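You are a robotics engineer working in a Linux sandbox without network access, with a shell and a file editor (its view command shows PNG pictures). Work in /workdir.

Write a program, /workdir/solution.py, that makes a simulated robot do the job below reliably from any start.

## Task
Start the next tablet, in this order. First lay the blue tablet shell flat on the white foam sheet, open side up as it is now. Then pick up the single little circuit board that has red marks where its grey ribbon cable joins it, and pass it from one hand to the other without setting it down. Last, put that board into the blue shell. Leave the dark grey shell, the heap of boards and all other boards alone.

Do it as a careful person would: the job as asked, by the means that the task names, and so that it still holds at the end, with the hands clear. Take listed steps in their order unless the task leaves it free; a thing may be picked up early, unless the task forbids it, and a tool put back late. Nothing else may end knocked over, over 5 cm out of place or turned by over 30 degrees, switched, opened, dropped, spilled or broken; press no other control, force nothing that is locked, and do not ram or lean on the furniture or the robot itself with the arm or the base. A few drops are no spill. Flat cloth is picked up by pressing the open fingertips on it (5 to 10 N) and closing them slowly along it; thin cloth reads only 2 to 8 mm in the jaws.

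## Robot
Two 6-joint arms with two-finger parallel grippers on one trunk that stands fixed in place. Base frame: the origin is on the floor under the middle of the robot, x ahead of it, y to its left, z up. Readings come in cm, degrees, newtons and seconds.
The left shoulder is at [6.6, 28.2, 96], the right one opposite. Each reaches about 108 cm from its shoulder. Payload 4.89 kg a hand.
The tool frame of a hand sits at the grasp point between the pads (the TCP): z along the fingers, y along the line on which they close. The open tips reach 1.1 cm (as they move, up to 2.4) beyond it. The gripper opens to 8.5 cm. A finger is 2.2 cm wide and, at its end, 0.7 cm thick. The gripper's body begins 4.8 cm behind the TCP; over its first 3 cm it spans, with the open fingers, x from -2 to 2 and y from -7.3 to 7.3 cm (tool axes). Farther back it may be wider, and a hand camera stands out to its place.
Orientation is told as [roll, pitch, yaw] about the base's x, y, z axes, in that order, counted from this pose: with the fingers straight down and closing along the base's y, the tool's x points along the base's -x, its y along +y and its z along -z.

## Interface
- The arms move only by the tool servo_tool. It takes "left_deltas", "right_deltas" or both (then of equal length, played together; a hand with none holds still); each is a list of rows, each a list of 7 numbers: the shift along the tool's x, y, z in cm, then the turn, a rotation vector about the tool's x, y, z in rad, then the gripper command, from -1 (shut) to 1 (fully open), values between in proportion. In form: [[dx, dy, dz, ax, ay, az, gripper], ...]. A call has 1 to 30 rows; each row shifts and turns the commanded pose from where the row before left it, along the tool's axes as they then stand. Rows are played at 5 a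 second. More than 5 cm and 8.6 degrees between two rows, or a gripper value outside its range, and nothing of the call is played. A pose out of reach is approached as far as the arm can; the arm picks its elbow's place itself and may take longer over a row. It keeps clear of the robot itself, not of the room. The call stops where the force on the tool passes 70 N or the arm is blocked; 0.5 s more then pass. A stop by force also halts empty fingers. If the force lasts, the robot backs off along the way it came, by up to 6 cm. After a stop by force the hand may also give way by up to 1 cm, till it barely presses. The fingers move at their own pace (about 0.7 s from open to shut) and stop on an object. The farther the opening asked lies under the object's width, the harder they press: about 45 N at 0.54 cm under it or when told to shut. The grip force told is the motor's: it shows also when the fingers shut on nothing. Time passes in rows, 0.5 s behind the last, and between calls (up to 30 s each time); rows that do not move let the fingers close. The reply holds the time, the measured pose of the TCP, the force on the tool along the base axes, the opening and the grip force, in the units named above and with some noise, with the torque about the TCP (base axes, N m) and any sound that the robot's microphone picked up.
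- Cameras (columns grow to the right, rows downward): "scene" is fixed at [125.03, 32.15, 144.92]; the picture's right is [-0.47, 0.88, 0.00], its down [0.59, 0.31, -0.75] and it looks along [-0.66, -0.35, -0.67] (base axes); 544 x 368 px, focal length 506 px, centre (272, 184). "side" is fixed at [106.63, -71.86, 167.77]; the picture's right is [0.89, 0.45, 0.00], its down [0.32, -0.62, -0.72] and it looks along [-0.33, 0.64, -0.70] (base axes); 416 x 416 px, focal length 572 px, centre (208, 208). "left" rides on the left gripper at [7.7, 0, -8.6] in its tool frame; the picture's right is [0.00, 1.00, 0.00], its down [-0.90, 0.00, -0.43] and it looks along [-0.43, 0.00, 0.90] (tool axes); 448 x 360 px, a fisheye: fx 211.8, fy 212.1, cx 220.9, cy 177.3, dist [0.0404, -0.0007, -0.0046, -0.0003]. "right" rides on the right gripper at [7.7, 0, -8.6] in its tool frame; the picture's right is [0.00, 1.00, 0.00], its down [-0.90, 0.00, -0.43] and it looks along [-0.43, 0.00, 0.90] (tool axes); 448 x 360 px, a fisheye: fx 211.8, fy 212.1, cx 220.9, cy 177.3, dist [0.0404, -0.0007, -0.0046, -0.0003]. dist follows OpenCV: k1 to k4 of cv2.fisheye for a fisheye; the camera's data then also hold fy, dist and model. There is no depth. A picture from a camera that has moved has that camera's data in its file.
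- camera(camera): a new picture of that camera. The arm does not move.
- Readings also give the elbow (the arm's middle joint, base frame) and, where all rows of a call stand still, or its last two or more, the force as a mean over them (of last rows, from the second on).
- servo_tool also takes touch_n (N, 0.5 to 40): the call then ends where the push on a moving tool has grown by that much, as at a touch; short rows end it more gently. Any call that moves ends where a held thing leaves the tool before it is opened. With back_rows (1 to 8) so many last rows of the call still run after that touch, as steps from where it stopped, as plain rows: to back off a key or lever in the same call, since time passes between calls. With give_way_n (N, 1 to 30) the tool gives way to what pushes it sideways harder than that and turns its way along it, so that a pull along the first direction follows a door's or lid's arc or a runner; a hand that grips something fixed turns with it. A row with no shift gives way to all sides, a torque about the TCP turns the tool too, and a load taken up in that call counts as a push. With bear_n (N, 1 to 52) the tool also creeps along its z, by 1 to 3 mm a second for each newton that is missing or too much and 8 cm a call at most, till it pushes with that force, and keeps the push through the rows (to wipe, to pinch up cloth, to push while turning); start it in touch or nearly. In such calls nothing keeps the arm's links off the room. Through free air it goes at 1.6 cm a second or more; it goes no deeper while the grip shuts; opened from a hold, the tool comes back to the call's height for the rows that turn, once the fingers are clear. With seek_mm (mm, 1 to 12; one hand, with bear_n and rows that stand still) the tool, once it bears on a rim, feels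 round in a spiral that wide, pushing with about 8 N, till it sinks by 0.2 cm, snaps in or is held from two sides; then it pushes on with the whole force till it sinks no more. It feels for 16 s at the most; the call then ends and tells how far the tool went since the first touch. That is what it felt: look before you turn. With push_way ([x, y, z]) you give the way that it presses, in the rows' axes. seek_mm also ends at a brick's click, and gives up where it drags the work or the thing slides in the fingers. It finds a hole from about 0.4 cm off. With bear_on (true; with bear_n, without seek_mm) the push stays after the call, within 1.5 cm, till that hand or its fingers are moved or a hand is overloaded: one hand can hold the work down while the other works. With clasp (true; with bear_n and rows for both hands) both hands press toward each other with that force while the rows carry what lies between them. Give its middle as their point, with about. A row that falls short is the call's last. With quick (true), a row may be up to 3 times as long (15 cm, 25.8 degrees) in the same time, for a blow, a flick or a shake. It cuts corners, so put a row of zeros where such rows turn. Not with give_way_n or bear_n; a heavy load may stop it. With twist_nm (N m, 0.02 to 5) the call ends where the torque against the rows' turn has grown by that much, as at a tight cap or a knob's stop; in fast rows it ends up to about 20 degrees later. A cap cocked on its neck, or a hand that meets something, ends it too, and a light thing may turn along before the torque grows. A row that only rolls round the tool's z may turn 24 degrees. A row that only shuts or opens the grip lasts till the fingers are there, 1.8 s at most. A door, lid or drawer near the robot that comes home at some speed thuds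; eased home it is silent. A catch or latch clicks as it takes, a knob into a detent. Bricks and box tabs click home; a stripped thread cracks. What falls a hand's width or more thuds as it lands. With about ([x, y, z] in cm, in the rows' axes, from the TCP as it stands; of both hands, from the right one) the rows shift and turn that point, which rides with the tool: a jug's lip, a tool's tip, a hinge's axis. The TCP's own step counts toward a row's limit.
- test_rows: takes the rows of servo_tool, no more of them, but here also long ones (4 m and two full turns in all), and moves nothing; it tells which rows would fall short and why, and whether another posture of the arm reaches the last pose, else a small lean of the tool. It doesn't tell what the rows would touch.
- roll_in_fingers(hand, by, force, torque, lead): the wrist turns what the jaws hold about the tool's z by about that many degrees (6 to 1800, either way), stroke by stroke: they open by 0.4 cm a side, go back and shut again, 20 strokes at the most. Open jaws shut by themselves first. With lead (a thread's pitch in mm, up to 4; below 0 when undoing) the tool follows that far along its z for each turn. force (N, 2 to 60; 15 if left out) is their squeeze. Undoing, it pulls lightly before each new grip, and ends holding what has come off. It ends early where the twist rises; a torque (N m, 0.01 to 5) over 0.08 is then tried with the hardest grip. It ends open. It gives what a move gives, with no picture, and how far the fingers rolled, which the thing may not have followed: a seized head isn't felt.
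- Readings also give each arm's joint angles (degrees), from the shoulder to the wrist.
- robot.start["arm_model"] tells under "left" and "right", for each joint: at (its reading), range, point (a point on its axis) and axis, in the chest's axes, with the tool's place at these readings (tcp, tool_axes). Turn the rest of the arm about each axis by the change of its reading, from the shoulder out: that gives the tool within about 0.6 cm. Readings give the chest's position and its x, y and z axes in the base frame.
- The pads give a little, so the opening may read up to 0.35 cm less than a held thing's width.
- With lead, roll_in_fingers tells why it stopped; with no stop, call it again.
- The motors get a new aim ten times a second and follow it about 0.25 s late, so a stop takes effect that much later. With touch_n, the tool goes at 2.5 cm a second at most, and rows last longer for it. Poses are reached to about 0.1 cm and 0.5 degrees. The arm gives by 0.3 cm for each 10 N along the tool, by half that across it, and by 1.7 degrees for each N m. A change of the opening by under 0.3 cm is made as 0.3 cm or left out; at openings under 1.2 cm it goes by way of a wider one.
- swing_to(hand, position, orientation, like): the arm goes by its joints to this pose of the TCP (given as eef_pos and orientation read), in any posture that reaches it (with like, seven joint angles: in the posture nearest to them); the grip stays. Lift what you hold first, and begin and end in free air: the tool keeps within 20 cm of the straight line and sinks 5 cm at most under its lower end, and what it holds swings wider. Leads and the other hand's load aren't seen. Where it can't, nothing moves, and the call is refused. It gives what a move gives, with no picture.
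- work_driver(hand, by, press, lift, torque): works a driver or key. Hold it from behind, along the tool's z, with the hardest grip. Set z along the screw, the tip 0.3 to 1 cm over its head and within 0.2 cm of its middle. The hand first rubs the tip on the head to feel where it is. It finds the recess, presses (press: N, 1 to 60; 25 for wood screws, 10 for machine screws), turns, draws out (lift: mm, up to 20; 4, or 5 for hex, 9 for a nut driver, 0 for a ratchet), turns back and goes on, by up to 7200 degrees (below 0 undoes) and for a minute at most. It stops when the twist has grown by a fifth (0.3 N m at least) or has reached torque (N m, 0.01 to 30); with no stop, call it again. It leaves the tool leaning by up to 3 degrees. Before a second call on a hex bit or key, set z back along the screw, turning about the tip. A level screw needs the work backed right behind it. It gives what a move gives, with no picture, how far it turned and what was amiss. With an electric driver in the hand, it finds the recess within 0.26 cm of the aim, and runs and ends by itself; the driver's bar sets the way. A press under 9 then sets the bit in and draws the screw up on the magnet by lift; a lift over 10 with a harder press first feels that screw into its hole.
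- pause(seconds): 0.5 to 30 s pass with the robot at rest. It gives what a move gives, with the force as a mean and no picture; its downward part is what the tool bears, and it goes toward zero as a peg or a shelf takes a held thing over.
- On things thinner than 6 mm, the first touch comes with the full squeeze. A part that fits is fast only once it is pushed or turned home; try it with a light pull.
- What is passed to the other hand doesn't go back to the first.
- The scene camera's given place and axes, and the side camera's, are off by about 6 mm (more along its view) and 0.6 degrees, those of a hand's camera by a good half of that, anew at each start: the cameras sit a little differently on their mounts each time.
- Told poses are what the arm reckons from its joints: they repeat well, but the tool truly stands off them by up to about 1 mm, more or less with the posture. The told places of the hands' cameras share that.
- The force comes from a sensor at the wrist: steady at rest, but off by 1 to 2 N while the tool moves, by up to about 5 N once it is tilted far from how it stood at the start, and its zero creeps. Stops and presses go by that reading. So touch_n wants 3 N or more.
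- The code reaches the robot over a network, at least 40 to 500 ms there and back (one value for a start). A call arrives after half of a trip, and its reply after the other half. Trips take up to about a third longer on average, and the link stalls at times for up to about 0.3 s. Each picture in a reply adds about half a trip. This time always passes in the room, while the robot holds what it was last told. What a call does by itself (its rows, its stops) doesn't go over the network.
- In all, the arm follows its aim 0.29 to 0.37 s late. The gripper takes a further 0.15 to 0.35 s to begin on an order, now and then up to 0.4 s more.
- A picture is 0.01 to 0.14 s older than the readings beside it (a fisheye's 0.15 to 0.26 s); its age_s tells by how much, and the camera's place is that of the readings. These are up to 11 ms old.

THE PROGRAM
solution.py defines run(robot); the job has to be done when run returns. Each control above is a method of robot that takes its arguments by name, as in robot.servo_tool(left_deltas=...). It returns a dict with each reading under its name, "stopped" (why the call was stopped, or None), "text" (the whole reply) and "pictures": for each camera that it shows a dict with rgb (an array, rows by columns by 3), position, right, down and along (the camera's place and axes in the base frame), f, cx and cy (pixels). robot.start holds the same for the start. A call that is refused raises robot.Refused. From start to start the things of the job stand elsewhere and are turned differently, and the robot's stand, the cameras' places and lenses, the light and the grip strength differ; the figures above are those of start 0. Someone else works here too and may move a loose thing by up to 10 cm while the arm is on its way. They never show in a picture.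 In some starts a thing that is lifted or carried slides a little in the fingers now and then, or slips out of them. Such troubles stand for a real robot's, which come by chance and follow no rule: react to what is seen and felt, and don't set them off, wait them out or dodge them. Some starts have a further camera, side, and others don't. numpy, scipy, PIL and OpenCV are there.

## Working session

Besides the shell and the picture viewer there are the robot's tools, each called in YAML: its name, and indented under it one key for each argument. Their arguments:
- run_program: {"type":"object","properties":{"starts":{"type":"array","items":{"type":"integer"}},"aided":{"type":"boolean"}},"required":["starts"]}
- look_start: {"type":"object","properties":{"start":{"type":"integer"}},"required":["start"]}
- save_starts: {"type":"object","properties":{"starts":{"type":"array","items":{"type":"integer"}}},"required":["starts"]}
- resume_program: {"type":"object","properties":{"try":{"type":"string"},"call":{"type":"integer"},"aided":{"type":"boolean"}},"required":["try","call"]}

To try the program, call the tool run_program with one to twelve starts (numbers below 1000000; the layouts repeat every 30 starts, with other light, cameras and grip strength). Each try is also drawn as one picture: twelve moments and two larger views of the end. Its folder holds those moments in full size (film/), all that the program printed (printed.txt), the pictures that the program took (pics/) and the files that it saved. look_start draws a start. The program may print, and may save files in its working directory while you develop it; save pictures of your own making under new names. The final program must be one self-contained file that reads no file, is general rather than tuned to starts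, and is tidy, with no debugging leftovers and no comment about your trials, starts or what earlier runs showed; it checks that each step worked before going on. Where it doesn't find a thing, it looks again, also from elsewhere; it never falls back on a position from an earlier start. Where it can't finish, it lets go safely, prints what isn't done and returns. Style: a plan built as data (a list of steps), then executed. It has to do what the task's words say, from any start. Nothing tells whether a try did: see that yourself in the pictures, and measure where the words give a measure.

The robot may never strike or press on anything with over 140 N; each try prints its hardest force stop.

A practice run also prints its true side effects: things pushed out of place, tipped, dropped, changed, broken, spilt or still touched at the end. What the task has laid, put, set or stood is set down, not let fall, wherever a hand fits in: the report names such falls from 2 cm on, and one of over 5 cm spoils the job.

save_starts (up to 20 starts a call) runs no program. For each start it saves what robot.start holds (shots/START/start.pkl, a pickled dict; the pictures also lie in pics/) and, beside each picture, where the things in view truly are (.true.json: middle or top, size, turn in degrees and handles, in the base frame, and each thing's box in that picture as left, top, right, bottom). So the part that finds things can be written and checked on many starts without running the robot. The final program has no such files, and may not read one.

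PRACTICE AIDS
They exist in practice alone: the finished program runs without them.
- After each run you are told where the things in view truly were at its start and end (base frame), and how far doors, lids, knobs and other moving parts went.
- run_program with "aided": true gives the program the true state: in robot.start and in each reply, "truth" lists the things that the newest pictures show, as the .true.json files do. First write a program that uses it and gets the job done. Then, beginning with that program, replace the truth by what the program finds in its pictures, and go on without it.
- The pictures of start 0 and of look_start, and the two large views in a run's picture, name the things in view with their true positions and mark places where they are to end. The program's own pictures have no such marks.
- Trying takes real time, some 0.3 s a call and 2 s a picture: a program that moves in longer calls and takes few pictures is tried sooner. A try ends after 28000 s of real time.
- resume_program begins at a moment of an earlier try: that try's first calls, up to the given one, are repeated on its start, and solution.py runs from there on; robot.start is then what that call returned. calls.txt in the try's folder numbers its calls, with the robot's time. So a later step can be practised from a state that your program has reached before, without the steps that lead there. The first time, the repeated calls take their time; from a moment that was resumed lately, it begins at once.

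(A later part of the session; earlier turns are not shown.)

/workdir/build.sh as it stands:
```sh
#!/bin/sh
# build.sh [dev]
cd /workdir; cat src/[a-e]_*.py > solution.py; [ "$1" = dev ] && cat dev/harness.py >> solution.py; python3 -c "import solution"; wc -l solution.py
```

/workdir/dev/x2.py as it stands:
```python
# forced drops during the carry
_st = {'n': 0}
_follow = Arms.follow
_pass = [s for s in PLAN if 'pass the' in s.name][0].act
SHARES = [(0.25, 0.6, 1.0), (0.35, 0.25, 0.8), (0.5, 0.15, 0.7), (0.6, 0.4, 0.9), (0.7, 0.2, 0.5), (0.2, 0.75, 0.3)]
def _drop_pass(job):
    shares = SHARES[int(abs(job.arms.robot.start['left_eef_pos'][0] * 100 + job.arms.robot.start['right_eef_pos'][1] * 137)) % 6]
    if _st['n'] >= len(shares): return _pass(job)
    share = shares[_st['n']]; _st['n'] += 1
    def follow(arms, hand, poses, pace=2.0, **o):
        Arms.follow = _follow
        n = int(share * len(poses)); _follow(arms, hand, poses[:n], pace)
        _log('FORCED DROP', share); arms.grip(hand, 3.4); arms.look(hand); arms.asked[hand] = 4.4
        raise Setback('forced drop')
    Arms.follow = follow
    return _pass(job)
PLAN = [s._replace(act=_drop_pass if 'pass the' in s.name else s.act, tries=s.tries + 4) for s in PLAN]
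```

```bash
cd /workdir && ./build.sh dev && cat dev/x2.py >> solution.py && python3 -c "import solution"
```

```text
1448 solution.py
```

run_program:
  starts: [60,61,62,63,64,65]
  aided: true

```text
start 60: the program ran to its end; ended at 1201 s after 533 calls; force stops 0; side effects: none; picture: runs/033_start60/film.png
truly, at the start (base frame, cm): tablet shell middle [68.5, 9.0, 76.4], turned -163.0 degrees; foam sheet middle [97.1, -8.3, 76.0], its own corners [[81.8, 1.4, 76.1], [83.9, -17.3, 76.1], [112.4, -18.0, 75.8], [110.3, 0.8, 75.8]], 100% lying open; returned board middle [72.0, -11.0, 79.4], turned 90.0 degrees; earth cord middle [70.8, -19.7, 76.2]; sponge middle [72.0, -11.0, 77.6]; ribbon cable middle [72.0, -6.4, 79.2], turned to 2.0 degrees (shut 0.0, open 120.0); strap snap middle [80.2, -18.2, 77.0], turned 134.0 degrees; ribbon cable middle [72.0, 0.1, 78.5], turned to 8.3 degrees (shut 0.0, open 120.0); steel bracket middle [74.9, -47.4, 96.6], turned -115.0 degrees; wrist strap middle [82.8, -20.9, 77.1], its own corners [[80.4, -18.7, 76.1], [80.7, -18.4, 76.1], [80.7, -18.4, 78.2], [80.5, -18.7, 78.2]], 17% lying open; ribbon cable middle [80.4, -33.8, 77.5], turned to -8.6 degrees (shut 0.0, open 120.0); screw shaker middle [69.0, 33.5, 77.5], turned -70.0 degrees; ribbon cable middle [77.4, -37.6, 76.7], turned to -0.7 degrees (shut 0.0, open 120.0); ribbon cable middle [78.6, -35.8, 76.1], turned to -0.9 degrees (shut 0.0, open 120.0); ribbon cable middle [81.9, -33.9, 76.2], turned to 0.5 degrees (shut 0.0, open 120.0); ribbon cable middle [79.1, -37.9, 76.8], turned to -3.1 degrees (shut 0.0, open 120.0)
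truly, at the end (base frame, cm): tablet shell middle [98.2, -6.7, 76.6], turned 87.0 degrees; foam sheet middle [97.5, -8.1, 76.0], its own corners [[82.5, 1.9, 76.1], [84.4, -15.5, 77.1], [112.5, -18.2, 75.8], [111.0, 0.5, 75.8]], 100% lying open; returned board middle [93.3, -10.3, 78.9], turned 63.0 degrees; screw shaker middle [69.0, 33.5, 77.5], turned -70.0 degrees; tweezers middle [71.8, -52.4, 96.9], turned -56.0 degrees; earth cord middle [70.8, -19.7, 76.2]; sponge middle [71.7, -11.1, 77.6]; cover tray middle [74.0, -58.2, 94.4], turned 91.0 degrees; ribbon cable middle [77.4, -37.6, 76.7], turned to -0.7 degrees (shut 0.0, open 120.0); ribbon cable middle [77.2, -38.6, 76.1], turned to -0.4 degrees (shut 0.0, open 120.0); ribbon cable middle [80.4, -33.8, 77.5], turned to -8.6 degrees (shut 0.0, open 120.0); ribbon cable middle [78.6, -35.8, 76.1], turned to -0.9 degrees (shut 0.0, open 120.0); strap snap middle [80.2, -18.2, 77.0], turned 134.0 degrees; ribbon cable middle [80.7, -38.2, 77.3], turned to 0.8 degrees (shut 0.0, open 120.0); foam tray middle [74.4, -58.6, 90.3], turned -89.0 degrees; ribbon cable middle [81.2, -37.6, 77.4], turned to -4.6 degrees (shut 0.0, open 120.0)
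truly, parts that move: ribbon cable turns from 0 (shut) to 120 (open) degrees: 2 at the start, 2 to 2.3 on the way, 2.3 at the end; ribbon cable turns from 0 (shut) to 120 (open) degrees: 8.3 at the start, 8.3 to 8.7 on the way, 8.7 at the end; ribbon cable turns from 0 (shut) to 120 (open) degrees: -8.6 at the start, -8.6 to -8.6 on the way, -8.6 at the end; ribbon cable turns from 0 (shut) to 120 (open) degrees: -0.7 at the start, -0.7 to -0.7 on the way, -0.7 at the end; ribbon cable turns from 0 (shut) to 120 (open) degrees: -0.9 at the start, -0.9 to -0.9 on the way, -0.9 at the end; ribbon cable turns from 0 (shut) to 120 (open) degrees: 0.5 at the start, 0.5 to 0.5 on the way, 0.5 at the end; ribbon cable turns from 0 (shut) to 120 (open) degrees: -3.1 at the start, -3.1 to -3.1 on the way, -3.1 at the end; tweezer leg turns from 0 (shut) to 3 (open) degrees: -0 at the start, -0 to -0 on the way, -0 at the end
Trying to pass the board to the other hand: forced drop.
Trying to pass the board to the other hand: forced drop.
Trying to pass the board to the other hand: forced drop.
Trying to check the result and clear the hands: the board is not where it was expected.
Trying to find the board with the red marks: the board with the red marks is not to be seen.
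Trying to find the board with the red marks: the board with the red marks is not to be seen.
Trying to find the board with the red marks: the board with the red marks is not to be seen.
Trying to find the board with the red marks: the board with the red marks is not to be seen.
Trying to find the board with the red marks: the board with the red marks is not to be seen.
Trying to find the board with the red marks: the board with the red marks is not to be seen.
Trying to find the board with the red marks: the board with the red marks is not to be seen.
Trying to find the board with the red marks: the board with the red marks is not to be seen.
Trying to find the board with the red marks: the board with the red marks is not to be seen.
Trying to find the board with the red marks: the board with the red marks is not to be seen.
Not done: find the board with the red marks; find the blue shell; lay the shell on the foam; fetch the board, if it has fallen; pick up the board; pass the board to the other hand; put the board into the shell; check the result and clear the hands.

start 61: the program ran to its end; ended at 742 s after 339 calls; force stops 0; side effects: none; picture: runs/033_start61/film.png
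truly, at the start (base frame, cm): tablet shell middle [91.8, 15.0, 76.4], turned 5.0 degrees; foam sheet middle [102.1, -13.3, 76.0], its own corners [[86.8, -3.6, 76.1], [88.9, -22.3, 76.1], [117.4, -23.0, 75.8], [115.3, -4.2, 75.8]], 100% lying open; returned board middle [77.0, -16.0, 79.4], turned 90.0 degrees; earth cord middle [75.8, -24.7, 76.2]; steel bracket middle [79.9, -52.4, 96.6], turned -115.0 degrees; sponge middle [77.0, -16.0, 77.6]; ribbon cable middle [77.0, -11.4, 79.2], turned to 2.0 degrees (shut 0.0, open 120.0); strap snap middle [85.2, -23.2, 77.0], turned 134.0 degrees; wrist strap middle [87.8, -25.9, 77.1], its own corners [[85.4, -23.7, 76.1], [85.7, -23.4, 76.1], [85.7, -23.4, 78.2], [85.5, -23.7, 78.2]], 17% lying open; ribbon cable middle [85.4, -38.8, 77.5], turned to -8.6 degrees (shut 0.0, open 120.0); tweezer leg middle [76.5, -57.4, 96.9], turned to -0.0 degrees (shut 0.0, open 3.0); ribbon cable middle [82.4, -42.6, 76.7], turned to -0.7 degrees (shut 0.0, open 120.0); tweezers middle [76.8, -57.4, 96.9], turned -56.0 degrees; ribbon cable middle [83.6, -40.8, 76.1], turned to -0.9 degrees (shut 0.0, open 120.0); ribbon cable middle [84.1, -42.9, 76.8], turned to -3.1 degrees (shut 0.0, open 120.0); ribbon cable middle [82.2, -43.6, 76.1], turned to -0.4 degrees (shut 0.0, open 120.0)
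truly, at the end (base frame, cm): tablet shell middle [102.4, -13.2, 76.5], turned -89.0 degrees; foam sheet middle [102.1, -13.3, 76.0], its own corners [[86.8, -3.6, 76.1], [88.9, -22.3, 76.1], [117.4, -23.0, 75.8], [115.3, -4.2, 75.8]], 100% lying open; returned board middle [95.6, -16.2, 76.7], turned 33.0 degrees; screw shaker middle [74.0, 28.5, 77.5], turned -70.0 degrees; earth cord middle [75.8, -24.7, 76.2]; sponge middle [77.4, -15.6, 77.6]; steel bracket middle [79.9, -52.4, 96.6], turned -115.0 degrees; tweezer leg middle [76.5, -57.4, 96.9], turned to -0.0 degrees (shut 0.0, open 3.0); tweezers middle [76.8, -57.4, 96.9], turned -56.0 degrees
truly, parts that move: ribbon cable turns from 0 (shut) to 120 (open) degrees: 2 at the start, 2 to 2.1 on the way, 2.1 at the end; ribbon cable turns from 0 (shut) to 120 (open) degrees: -8.6 at the start, -8.6 to -8.6 on the way, -8.6 at the end; tweezer leg turns from 0 (shut) to 3 (open) degrees: -0 at the start, -0 to -0 on the way, -0 at the end; ribbon cable turns from 0 (shut) to 120 (open) degrees: -0.7 at the start, -0.7 to -0.7 on the way, -0.7 at the end; ribbon cable turns from 0 (shut) to 120 (open) degrees: -0.9 at the start, -0.9 to -0.9 on the way, -0.9 at the end; ribbon cable turns from 0 (shut) to 120 (open) degrees: -3.1 at the start, -3.1 to -3.1 on the way, -3.1 at the end; ribbon cable turns from 0 (shut) to 120 (open) degrees: -0.4 at the start, -0.4 to -0.4 on the way, -0.4 at the end; ribbon cable turns from 0 (shut) to 120 (open) degrees: 8.3 at the start, 8.3 to 8.7 on the way, 8.7 at the end
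Trying to pass the board to the other hand: forced drop.
Trying to pass the board to the other hand: forced drop.
Trying to pass the board to the other hand: forced drop.
Done: the shell lies on the foam, and the board, passed from hand to hand, lies in the shell.

start 62: the program ran to its end; ended at 763 s after 356 calls; force stops 0; side effects: none; picture: runs/033_start62/film.png
truly, at the start (base frame, cm): tablet shell middle [77.3, 11.8, 76.4], turned 92.0 degrees; foam sheet middle [97.1, -13.3, 76.0], its own corners [[81.8, -3.6, 76.1], [83.9, -22.3, 76.1], [112.4, -23.0, 75.8], [110.3, -4.2, 75.8]], 100% lying open; returned board middle [72.0, -16.0, 79.4], turned 90.0 degrees; screw shaker middle [69.0, 28.5, 77.5], turned -70.0 degrees; earth cord middle [70.8, -24.7, 76.2]; sponge middle [72.0, -16.0, 77.6]; ribbon cable middle [72.0, -11.4, 79.2], turned to 2.0 degrees (shut 0.0, open 120.0); steel bracket middle [74.9, -52.4, 96.6], turned -115.0 degrees; emergency stop middle [93.1, 36.5, 84.6], slid to 0.0 (shut 0.0, open 0.6); strap snap middle [80.2, -23.2, 77.0], turned 134.0 degrees; tweezer leg middle [71.5, -57.4, 96.9], turned to -0.0 degrees (shut 0.0, open 3.0); ribbon cable middle [72.0, -4.9, 78.5], turned to 8.3 degrees (shut 0.0, open 120.0); tweezers middle [71.8, -57.4, 96.9], turned -56.0 degrees; wrist strap middle [82.8, -25.9, 77.1], its own corners [[80.4, -23.7, 76.1], [80.7, -23.4, 76.1], [80.7, -23.4, 78.2], [80.5, -23.7, 78.2]], 17% lying open; belt stop button middle [92.5, 44.7, 82.2], slid to -0.0 (shut 0.0, open 0.4); ribbon cable middle [80.4, -38.8, 77.5], turned to -8.6 degrees (shut 0.0, open 120.0)
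truly, at the end (base frame, cm): tablet shell middle [97.0, -13.2, 76.5], turned 89.0 degrees; foam sheet middle [96.6, -13.3, 76.0], its own corners [[81.5, -3.4, 76.1], [83.3, -22.1, 76.1], [111.8, -23.2, 75.8], [110.0, -4.4, 75.8]], 100% lying open; returned board middle [92.6, -14.3, 76.5], turned 15.0 degrees; screw shaker middle [69.0, 28.5, 77.5], turned -70.0 degrees; earth cord middle [70.8, -24.7, 76.2]; steel bracket middle [74.9, -52.4, 96.6], turned -115.0 degrees; sponge middle [72.6, -16.5, 77.6]; tweezer leg middle [71.5, -57.4, 96.9], turned to -0.0 degrees (shut 0.0, open 3.0); tweezers middle [71.8, -57.4, 96.9], turned -56.0 degrees; strap snap middle [80.2, -23.2, 77.0], turned 134.0 degrees; ribbon cable middle [77.4, -42.6, 76.7], turned to -0.7 degrees (shut 0.0, open 120.0); ribbon cable middle [80.4, -38.8, 77.5], turned to -8.6 degrees (shut 0.0, open 120.0); wrist strap middle [82.8, -25.9, 77.1], its own corners [[80.4, -23.7, 76.1], [80.7, -23.4, 76.1], [80.7, -23.4, 78.2], [80.5, -23.7, 78.2]], 17% lying open; ribbon cable middle [78.6, -40.8, 76.1], turned to -0.9 degrees (shut 0.0, open 120.0); ribbon cable middle [77.2, -43.6, 76.1], turned to -0.4 degrees (shut 0.0, open 120.0); ribbon cable middle [79.1, -42.9, 76.8], turned to -3.1 degrees (shut 0.0, open 120.0)
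truly, parts that move: ribbon cable turns from 0 (shut) to 120 (open) degrees: 2 at the start, 2 to 2.2 on the way, 2.2 at the end; emergency stop slides from 0 (shut) to 6 (open) mm: 0 at the start, 0 to 0 on the way, 0 at the end; tweezer leg turns from 0 (shut) to 3 (open) degrees: -0 at the start, -0 to -0 on the way, -0 at the end; ribbon cable turns from 0 (shut) to 120 (open) degrees: 8.3 at the start, 8.3 to 8.7 on the way, 8.7 at the end; belt stop button slides from 0 (shut) to 4 (open) mm: -0 at the start, -0 to -0 on the way, -0 at the end; ribbon cable turns from 0 (shut) to 120 (open) degrees: -8.6 at the start, -8.6 to -8.6 on the way, -8.6 at the end; belt start button slides from 0 (shut) to 4 (open) mm: -0 at the start, -0 to -0 on the way, -0 at the end; belt speed dial turns from 0 (shut) to 90 (open) degrees: 0 at the start, 0 to 0 on the way, 0 at the end
Trying to pass the board to the other hand: forced drop.
Trying to pass the board to the other hand: forced drop.
Trying to fetch the board, if it has fallen: the right arm stopped: stopped in row 1 (right hand): the held thing left the tool; the commanded pose is now the measured one.
Trying to fetch the board, if it has fallen: the sponge is not to be seen.
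Trying to pass the board to the other hand: forced drop.
Done: the shell lies on the foam, and the board, passed from hand to hand, lies in the shell.

start 63: the program ran to its end; ended at 615 s after 311 calls; force stops 0; side effects: none; picture: runs/033_start63/film.png
truly, at the start (base frame, cm): tablet shell middle [73.2, 15.4, 76.4], turned -4.0 degrees; foam sheet middle [97.1, -3.3, 76.0], its own corners [[81.8, 6.4, 76.1], [83.9, -12.3, 76.1], [112.4, -13.0, 75.8], [110.3, 5.8, 75.8]], 100% lying open; returned board middle [72.0, -6.0, 79.4], turned 90.0 degrees; steel bracket middle [74.9, -42.4, 96.6], turned -115.0 degrees; tweezer leg middle [71.5, -47.4, 96.9], turned to -0.0 degrees (shut 0.0, open 3.0); tweezers middle [71.8, -47.4, 96.9], turned -56.0 degrees; screw shaker middle [69.0, 38.5, 77.5], turned -70.0 degrees; earth cord middle [70.8, -14.7, 76.2]; ribbon cable middle [80.4, -28.8, 77.5], turned to -8.6 degrees (shut 0.0, open 120.0); ribbon cable middle [77.4, -32.6, 76.7], turned to -0.7 degrees (shut 0.0, open 120.0); ribbon cable middle [79.1, -32.9, 76.8], turned to -3.1 degrees (shut 0.0, open 120.0); ribbon cable middle [78.6, -30.8, 76.1], turned to -0.9 degrees (shut 0.0, open 120.0); ribbon cable middle [77.2, -33.6, 76.1], turned to -0.4 degrees (shut 0.0, open 120.0); cover tray middle [74.0, -53.2, 94.4], turned 91.0 degrees; ribbon cable middle [78.7, -33.8, 76.8], turned to -2.8 degrees (shut 0.0, open 120.0); ribbon cable middle [80.7, -33.2, 77.3], turned to 0.8 degrees (shut 0.0, open 120.0)
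truly, at the end (base frame, cm): tablet shell middle [97.1, -3.2, 76.5], turned -90.0 degrees; foam sheet middle [97.1, -3.3, 76.0], its own corners [[81.9, 6.4, 76.1], [83.9, -12.3, 76.1], [112.4, -12.9, 75.8], [110.4, 5.8, 75.8]], 100% lying open; returned board middle [93.0, -4.4, 76.5], turned 14.0 degrees; tweezers middle [71.8, -47.4, 96.9], turned -56.0 degrees; screw shaker middle [69.0, 38.5, 77.5], turned -70.0 degrees; cover tray middle [74.0, -53.2, 94.4], turned 91.0 degrees; earth cord middle [70.8, -14.7, 76.2]; sponge middle [69.5, -6.8, 77.6]; foam tray middle [74.4, -53.6, 90.3], turned -89.0 degrees; ribbon cable middle [77.4, -32.6, 76.7], turned to -0.7 degrees (shut 0.0, open 120.0); ribbon cable middle [77.2, -33.6, 76.1], turned to -0.4 degrees (shut 0.0, open 120.0); ribbon cable middle [78.7, -33.8, 76.8], turned to -2.8 degrees (shut 0.0, open 120.0); ribbon cable middle [78.6, -30.8, 76.1], turned to -0.9 degrees (shut 0.0, open 120.0); ribbon cable middle [79.1, -32.9, 76.8], turned to -3.1 degrees (shut 0.0, open 120.0); ribbon cable middle [80.4, -28.8, 77.5], turned to -8.6 degrees (shut 0.0, open 120.0); foam tray middle [75.0, -53.3, 86.2], turned -90.0 degrees
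truly, parts that move: tweezer leg turns from 0 (shut) to 3 (open) degrees: -0 at the start, -0 to -0 on the way, -0 at the end; ribbon cable turns from 0 (shut) to 120 (open) degrees: -8.6 at the start, -8.6 to -8.6 on the way, -8.6 at the end; ribbon cable turns from 0 (shut) to 120 (open) degrees: -0.7 at the start, -0.7 to -0.7 on the way, -0.7 at the end; ribbon cable turns from 0 (shut) to 120 (open) degrees: -3.1 at the start, -3.1 to -3.1 on the way, -3.1 at the end; ribbon cable turns from 0 (shut) to 120 (open) degrees: -0.9 at the start, -0.9 to -0.9 on the way, -0.9 at the end; ribbon cable turns from 0 (shut) to 120 (open) degrees: -0.4 at the start, -0.4 to -0.4 on the way, -0.4 at the end; ribbon cable turns from 0 (shut) to 120 (open) degrees: -2.8 at the start, -2.8 to -2.8 on the way, -2.8 at the end; ribbon cable turns from 0 (shut) to 120 (open) degrees: 0.8 at the start, 0.8 to 0.8 on the way, 0.8 at the end
Trying to pass the board to the other hand: forced drop.
Trying to pass the board to the other hand: forced drop.
Trying to pass the board to the other hand: forced drop.
Done: the shell lies on the foam, and the board, passed from hand to hand, lies in the shell.

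start 64: the program ran to its end; ended at 670 s after 310 calls; force stops 0; side effects: none; picture: runs/033_start64/film.png
truly, at the start (base frame, cm): tablet shell middle [63.4, 4.8, 76.4], turned 165.0 degrees; foam sheet middle [92.1, -13.3, 76.0], its own corners [[76.8, -3.6, 76.1], [78.9, -22.3, 76.1], [107.4, -23.0, 75.8], [105.3, -4.2, 75.8]], 100% lying open; returned board middle [67.0, -16.0, 79.4], turned 90.0 degrees; screw shaker middle [64.0, 28.5, 77.5], turned -70.0 degrees; ribbon cable middle [67.0, -11.4, 79.2], turned to 2.0 degrees (shut 0.0, open 120.0); sponge middle [67.0, -16.0, 77.6]; earth cord middle [65.8, -24.7, 76.2]; ribbon cable middle [67.0, -4.9, 78.5], turned to 8.3 degrees (shut 0.0, open 120.0); steel bracket middle [69.9, -52.4, 96.6], turned -115.0 degrees; strap snap middle [75.2, -23.2, 77.0], turned 134.0 degrees; emergency stop middle [88.1, 36.5, 84.6], slid to 0.0 (shut 0.0, open 0.6); wrist strap middle [77.8, -25.9, 77.1], its own corners [[75.4, -23.7, 76.1], [75.7, -23.4, 76.1], [75.7, -23.4, 78.2], [75.5, -23.7, 78.2]], 17% lying open; tweezer leg middle [66.5, -57.4, 96.9], turned to -0.0 degrees (shut 0.0, open 3.0); tweezers middle [66.8, -57.4, 96.9], turned -56.0 degrees; ribbon cable middle [75.4, -38.8, 77.5], turned to -8.6 degrees (shut 0.0, open 120.0); ribbon cable middle [72.4, -42.6, 76.7], turned to -0.7 degrees (shut 0.0, open 120.0)
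truly, at the end (base frame, cm): tablet shell middle [91.7, -12.8, 76.5], turned 93.0 degrees; foam sheet middle [91.8, -13.2, 76.0], its own corners [[76.8, -3.2, 76.1], [78.4, -22.0, 76.1], [106.9, -23.2, 75.8], [105.3, -4.5, 75.8]], 100% lying open; returned board middle [87.3, -14.3, 76.5], turned 19.0 degrees; earth cord middle [65.8, -24.7, 76.2]; sponge middle [65.3, -15.9, 77.6]; screw shaker middle [64.0, 28.5, 77.5], turned -70.0 degrees; steel bracket middle [69.9, -52.4, 96.6], turned -115.0 degrees; tweezer leg middle [66.5, -57.4, 96.9], turned to -0.0 degrees (shut 0.0, open 3.0); tweezers middle [66.8, -57.4, 96.9], turned -56.0 degrees; strap snap middle [75.2, -23.2, 77.0], turned 134.0 degrees; wrist strap middle [77.8, -25.9, 77.1], its own corners [[75.4, -23.7, 76.1], [75.7, -23.4, 76.1], [75.7, -23.4, 78.2], [75.5, -23.7, 78.2]], 17% lying open; ribbon cable middle [75.4, -38.8, 77.5], turned to -8.6 degrees (shut 0.0, open 120.0); ribbon cable middle [72.4, -42.6, 76.7], turned to -0.7 degrees (shut 0.0, open 120.0); ribbon cable middle [73.6, -40.8, 76.1], turned to -0.9 degrees (shut 0.0, open 120.0); ribbon cable middle [72.2, -43.6, 76.1], turned to -0.4 degrees (shut 0.0, open 120.0); ribbon cable middle [74.1, -42.9, 76.8], turned to -3.1 degrees (shut 0.0, open 120.0)
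truly, parts that move: ribbon cable turns from 0 (shut) to 120 (open) degrees: 2 at the start, 2 to 2.2 on the way, 2.2 at the end; ribbon cable turns from 0 (shut) to 120 (open) degrees: 8.3 at the start, 8.3 to 8.7 on the way, 8.7 at the end; emergency stop slides from 0 (shut) to 6 (open) mm: 0 at the start, 0 to 0 on the way, 0 at the end; tweezer leg turns from 0 (shut) to 3 (open) degrees: -0 at the start, -0 to -0 on the way, -0 at the end; ribbon cable turns from 0 (shut) to 120 (open) degrees: -8.6 at the start, -8.6 to -8.6 on the way, -8.6 at the end; ribbon cable turns from 0 (shut) to 120 (open) degrees: -0.7 at the start, -0.7 to -0.7 on the way, -0.7 at the end; belt stop button slides from 0 (shut) to 4 (open) mm: -0 at the start, -0 to -0 on the way, -0 at the end; belt speed dial turns from 0 (shut) to 90 (open) degrees: 0 at the start, 0 to 0 on the way, 0 at the end
Trying to pass the board to the other hand: forced drop.
Trying to pass the board to the other hand: forced drop.
Trying to pass the board to the other hand: forced drop.
Done: the shell lies on the foam, and the board, passed from hand to hand, lies in the shell.

start 65: the program ran to its end; ended at 748 s after 330 calls; force stops 0; side effects: none; picture: runs/033_start65/film.png
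truly, at the start (base frame, cm): tablet shell middle [69.4, 19.2, 76.4], turned 82.0 degrees; foam sheet middle [97.1, -3.3, 76.0], its own corners [[81.8, 6.4, 76.1], [83.9, -12.3, 76.1], [112.4, -13.0, 75.8], [110.3, 5.8, 75.8]], 100% lying open; returned board middle [72.0, -6.0, 79.4], turned 90.0 degrees; earth cord middle [70.8, -14.7, 76.2]; sponge middle [72.0, -6.0, 77.6]; ribbon cable middle [72.0, -1.4, 79.2], turned to 2.0 degrees (shut 0.0, open 120.0); strap snap middle [80.2, -13.2, 77.0], turned 134.0 degrees; steel bracket middle [74.9, -42.4, 96.6], turned -115.0 degrees; wrist strap middle [82.8, -15.9, 77.1], its own corners [[80.4, -13.7, 76.1], [80.7, -13.4, 76.1], [80.7, -13.4, 78.2], [80.5, -13.7, 78.2]], 17% lying open; ribbon cable middle [80.4, -28.8, 77.5], turned to -8.6 degrees (shut 0.0, open 120.0); ribbon cable middle [72.0, 5.1, 78.5], turned to 8.3 degrees (shut 0.0, open 120.0); ribbon cable middle [77.4, -32.6, 76.7], turned to -0.7 degrees (shut 0.0, open 120.0); ribbon cable middle [78.6, -30.8, 76.1], turned to -0.9 degrees (shut 0.0, open 120.0); ribbon cable middle [77.2, -33.6, 76.1], turned to -0.4 degrees (shut 0.0, open 120.0); ribbon cable middle [79.1, -32.9, 76.8], turned to -3.1 degrees (shut 0.0, open 120.0); ribbon cable middle [81.9, -28.9, 76.2], turned to 0.5 degrees (shut 0.0, open 120.0)
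truly, at the end (base frame, cm): tablet shell middle [96.7, -3.3, 76.5], turned 91.0 degrees; foam sheet middle [97.1, -3.3, 76.0], its own corners [[81.8, 6.4, 76.1], [83.9, -12.3, 76.1], [112.4, -12.9, 75.8], [110.3, 5.8, 75.8]], 100% lying open; returned board middle [92.2, -4.5, 76.5], turned 17.0 degrees; tweezer leg middle [71.5, -47.4, 96.9], turned to -0.0 degrees (shut 0.0, open 3.0); tweezers middle [71.8, -47.4, 96.9], turned -56.0 degrees; screw shaker middle [69.0, 38.5, 77.5], turned -70.0 degrees; earth cord middle [70.8, -14.7, 76.2]; cover tray middle [74.0, -53.2, 94.4], turned 91.0 degrees; foam tray middle [74.4, -53.6, 90.3], turned -89.0 degrees; ribbon cable middle [77.4, -32.6, 76.7], turned to -0.7 degrees (shut 0.0, open 120.0); ribbon cable middle [77.2, -33.6, 76.1], turned to -0.4 degrees (shut 0.0, open 120.0); sponge middle [73.1, -6.3, 77.6]; ribbon cable middle [78.7, -33.8, 76.8], turned to -2.8 degrees (shut 0.0, open 120.0); ribbon cable middle [78.6, -30.8, 76.1], turned to -0.9 degrees (shut 0.0, open 120.0); ribbon cable middle [79.1, -32.9, 76.8], turned to -3.1 degrees (shut 0.0, open 120.0); ribbon cable middle [80.4, -28.8, 77.5], turned to -8.6 degrees (shut 0.0, open 120.0)
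truly, parts that move: ribbon cable turns from 0 (shut) to 120 (open) degrees: 2 at the start, 2 to 2 on the way, 2 at the end; ribbon cable turns from 0 (shut) to 120 (open) degrees: -8.6 at the start, -8.6 to -8.6 on the way, -8.6 at the end; ribbon cable turns from 0 (shut) to 120 (open) degrees: 8.3 at the start, 8.3 to 8.7 on the way, 8.7 at the end; ribbon cable turns from 0 (shut) to 120 (open) degrees: -0.7 at the start, -0.7 to -0.7 on the way, -0.7 at the end; ribbon cable turns from 0 (shut) to 120 (open) degrees: -0.9 at the start, -0.9 to -0.9 on the way, -0.9 at the end; ribbon cable turns from 0 (shut) to 120 (open) degrees: -0.4 at the start, -0.4 to -0.4 on the way, -0.4 at the end; ribbon cable turns from 0 (shut) to 120 (open) degrees: -3.1 at the start, -3.1 to -3.1 on the way, -3.1 at the end; ribbon cable turns from 0 (shut) to 120 (open) degrees: 0.5 at the start, 0.5 to 0.5 on the way, 0.5 at the end
Trying to lay the shell on the foam: the right arm stopped: stopped in row 6 (right hand): the held thing left the tool; the commanded pose is now the measured one.
Trying to pass the board to the other hand: forced drop.
Trying to pass the board to the other hand: the right arm stopped: stopped in row 11 (right hand): the held thing left the tool; the commanded pose is now the measured one.
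Trying to pass the board to the other hand: forced drop.
Done: the shell lies on the foam, and the board, passed from hand to hand, lies in the shell.
```

```bash
cd /workdir; dev/lg 033_start60 170 | grep -E "FORCED|!!!|===|RIBBON|GRASP|marked|foam\(|shell\(" | head -70
```

```text
 0.0 start shell([68.5 9.0 76.4] -163.0 0 [76.0 76.7]) foam([97.1 -8.3 76.0]) board([72.0 -11.0 79.4] 90.0 0 [79.2 79.5]) sponge([72.0 -11.0 77.6]) strap([82.8 -20.9 77.1
 0.0 === find the foam sheet
 16.9 === find the board with the red marks
 24.0 marked 1 [ 72.18 -10.9 79.33 89.78 3.92 0.12] 0.92 ('ERR' array([ 0.18 0.1  -0.07]) 0)
 53.7 === find the blue shell
 66.7 === lay the shell on the foam
 82.0 #38 right 4 [75.74 9.95 78.71] [0.6 -12.1 107.2] F1.3 o 0.41 shell([68.7 9.0 76.4] -163.0 0 [76.0 76.7])
 85.6 #39 right 14 t8 [72.11 7.36 79.18] [0.2 -12.2 55.8] F-0.6 o 0.44 shell([67.0 12.3 76.6] 146.0 2 [76.0 77.3])
 92.2 #40 right 29 [85.41 5.56 82.08] [0.9 -12.1 1.6] F-0.4 o 0.44 shell([86.5 12.6 79.5] 92.0 2 [78.9 80.2])
 99.4 #42 right 30 [94.66 -13.31 82.64] [-0.3 -13.0 0.0] F-0.3 o 0.44 shell([96.0 -6.3 79.9] 90.0 4 [78.9 80.9])
 101.0 #43 right 4 [95.57 -15.32 82.62] [-0.4 -13.0 -0.5] F-0.8 o 0.44 shell([97.0 -8.4 79.9] 89.0 4 [78.9 80.9])
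 103.3 #45 right 6 [95.52 -15.16 80.76] [-0.4 -12.9 -0.5] F-0.6 o 0.44 shell([97.0 -8.2 78.0] 89.0 4 [77.0 79.0])
 107.4 #46 right 27 t4 [95.62 -15.14 78.88] [-0.6 -13.3 -0.4] F1.2 o 0.44 STOP18 force on the t shell([97.0 -8.2 76.5] 90.0 0 [76.2 76.9])
 108.6 #47 right 2 [95.61 -15.13 78.97] [-0.6 -13.3 -0.4] F-0.5 o 0.44 shell([97.0 -8.2 76.6] 90.0 0 [76.1 77.0])
 110.6 #48 right 4 [95.62 -15.13 78.98] [-0.6 -13.3 -0.4] F0.0 o 2.01 shell([97.0 -8.2 76.5] 90.0 0 [76.2 76.9])
 117.4 === pick up the board
 117.4 GRASP right False [] w 2.6 bite 0.60 up [-0. -0. 1.]
 133.3 fit RIBBON 1 [73.53 -1.23 80.9 81.7 10.78 0.66] score 0.95 seen 0.95 ERR [ 1.53 9.57 0. 2.7 -12.2 ] 
 133.3 === pass the board to the other hand
 135.6 FORCED DROP 0.2
 137.6 !!! Setback('forced drop')
 137.6 === find the board with the red marks
 144.6 marked 1 [ 76.49 -8.81 76.81 -143.68 -7.52 62.41] 0.34 ('ERR' array([ 0.69 1.69 -1.39]) 66)
 167.5 marked 1 [ 76.14 -10.1 76.86 87.57 7.13 64.79] 0.52 ('ERR' array([ 0.34 0.4  -1.34]) 66)
 185.3 marked 4 [ 75.81 -10.29 78.42 87.32 4.35 66.24] 0.63 ('ERR' array([0.01 0.21 0.22]) 66)
 185.3 === fetch the board if it has fallen
 194.4 GRASP right True [39] w 2.6 bite 1.07 up [-0.08 0.91 0.4 ]
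 229.8 === find the board with the red marks
 236.2 marked 1 [ 71.88 -11.29 79.3 75.36 0.71 -0.44] 0.90 ('ERR' array([ 0.18 0.21 -0.1 ]) 0)
 253.4 marked 4 [ 71.79 -11.28 79.55 75.36 1.26 0.23] 0.91 ('ERR' array([0.09 0.22 0.15]) 0)
 253.4 === find the blue shell
 283.9 === pick up the board
 283.9 GRASP right False [] w 2.6 bite 0.60 up [-0. -0. 1.]
 299.2 fit RIBBON 1 [75.79 -2.38 80.77 65.19 11. 0.08] score 0.82 seen 0.97 ERR [ 3.99 8.92 -0.03 0.19 -10. ] 
 299.2 === pass the board to the other hand
 303.4 FORCED DROP 0.75
 305.4 !!! Setback('forced drop')
 305.4 === find the board with the red marks
 311.2 marked 1 [87.88 -9. 76.39 31.41 -3.16 -4.25] 0.91 ('ERR' array([ 0.18 0.2  -0.21]) 3)
 329.4 marked 4 [87.83 -9.05 76.73 32.03 -2.11 -1.95] 0.90 ('ERR' array([0.13 0.15 0.13]) 3)
 329.4 === fetch the board if it has fallen
 352.0 GRASP right True [0] w 4.4 bite 0.08 up [-0.39 -0.03 0.92]
 366.1 #170 right 11 t4 [87.84 -9.07 78.52] [-0.2 24.9 -149.5] F3.1 o 5.51 STOP11 force on the t shell([96.9 -8.2 76.5] 90.0 0 [76.2 76.9]) board([87.6 -9.2 76.6] 32.0 3 
 367.3 #171 right 2 [87.84 -9.08 78.57] [-0.2 25.0 -149.5] F2.7 o 5.51 shell([96.9 -8.2 76.6] 90.0 0 [76.1 77.0]) board([87.6 -9.2 76.6] 32.0 3 [76.3 76.9])
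 370.6 #172 right 9 [87.83 -9.11 78.71] [0.0 25.0 -149.4] F4.9 o 4.39 shell([96.6 -7.8 76.5] 90.0 0 [76.2 76.9]) foam([96.9 -8.4 76.0]) board([87.8 -9.2 76.6] 33.0 3 [76.
 374.1 #173 right 14 [87.27 -9.43 83.05] [-0.1 44.8 -149.4] F2.2 o 4.39 shell([96.6 -7.7 76.5] 90.0 0 [76.2 76.9]) board([87.8 -9.2 81.0] 33.0 22 [80.3 81.7])
 388.8 === find the board with the red marks
 396.2 marked 1 [ 71.38 -11.31 79.6 37.75 4.57 1.94] 0.93 ('ERR' array([0.08 0.19 0.2 ]) 0)
 412.2 marked 4 [ 71.38 -11.3 79.53 37.62 1.92 0.18] 0.91 ('ERR' array([0.08 0.2  0.13]) 0)
 412.2 === find the blue shell
 441.9 === pick up the board
 441.9 GRASP right False [] w 2.6 bite 0.60 up [-0. -0. 1.]
 456.0 fit RIBBON 1 [78.82 -4.9 80.85 41.15 10.79 0.47] score 0.89 seen 0.93 ERR [ 7.42 6.4 -0.05 3.15 -12.2 ] 
 456.0 === pass the board to the other hand
 458.4 FORCED DROP 0.3
 460.4 !!! Setback('forced drop')
 460.4 === find the board with the red marks
 466.2 marked 1 [ 78.55 -10.2 76.2 34.01 2.51 -1.94] 0.92 ('ERR' array([0.15 0.2  0. ]) 0)
 484.7 marked 4 [ 78.53 -10.21 76.32 34.07 1.14 -0.39] 0.92 ('ERR' array([0.13 0.19 0.12]) 0)
 484.7 === fetch the board if it has fallen
 509.5 GRASP right True [1] w 4.4 bite 0.11 up [-0.44 -0.01 0.9 ]
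 539.8 === find the board with the red marks
 543.0 marked 1 [ 70.98 -11.19 79.5 20.17 5.06 -3.69] 0.93 ('ERR' array([0.08 0.11 0.1 ]) 0)
 558.9 marked 4 [ 70.98 -11.17 79.54 21.08 2.02 0.04] 0.92 ('ERR' array([0.08 0.13 0.14]) 0)
 558.9 === find the blue shell
 588.5 === pick up the board
 588.5 GRASP right False [] w 2.6 bite 0.60 up [-0. -0. 1.]
 602.8 fit RIBBON 1 [79.97 -7.24 80.75 14.77 10.96 -0.95] score -0.08 seen 0.95 ERR [ 8.87 3.96 -0.15 -5.23 -12. ] 
 609.0 fit RIBBON 1 [82.75 -7.43 80.85 20.18 11.1 0.04] score 0.17 seen 1.00 ERR [ 9.25 2.97 -0.15 0.18 -11.9 ] 
 615.2 === pass the board to the other hand
```

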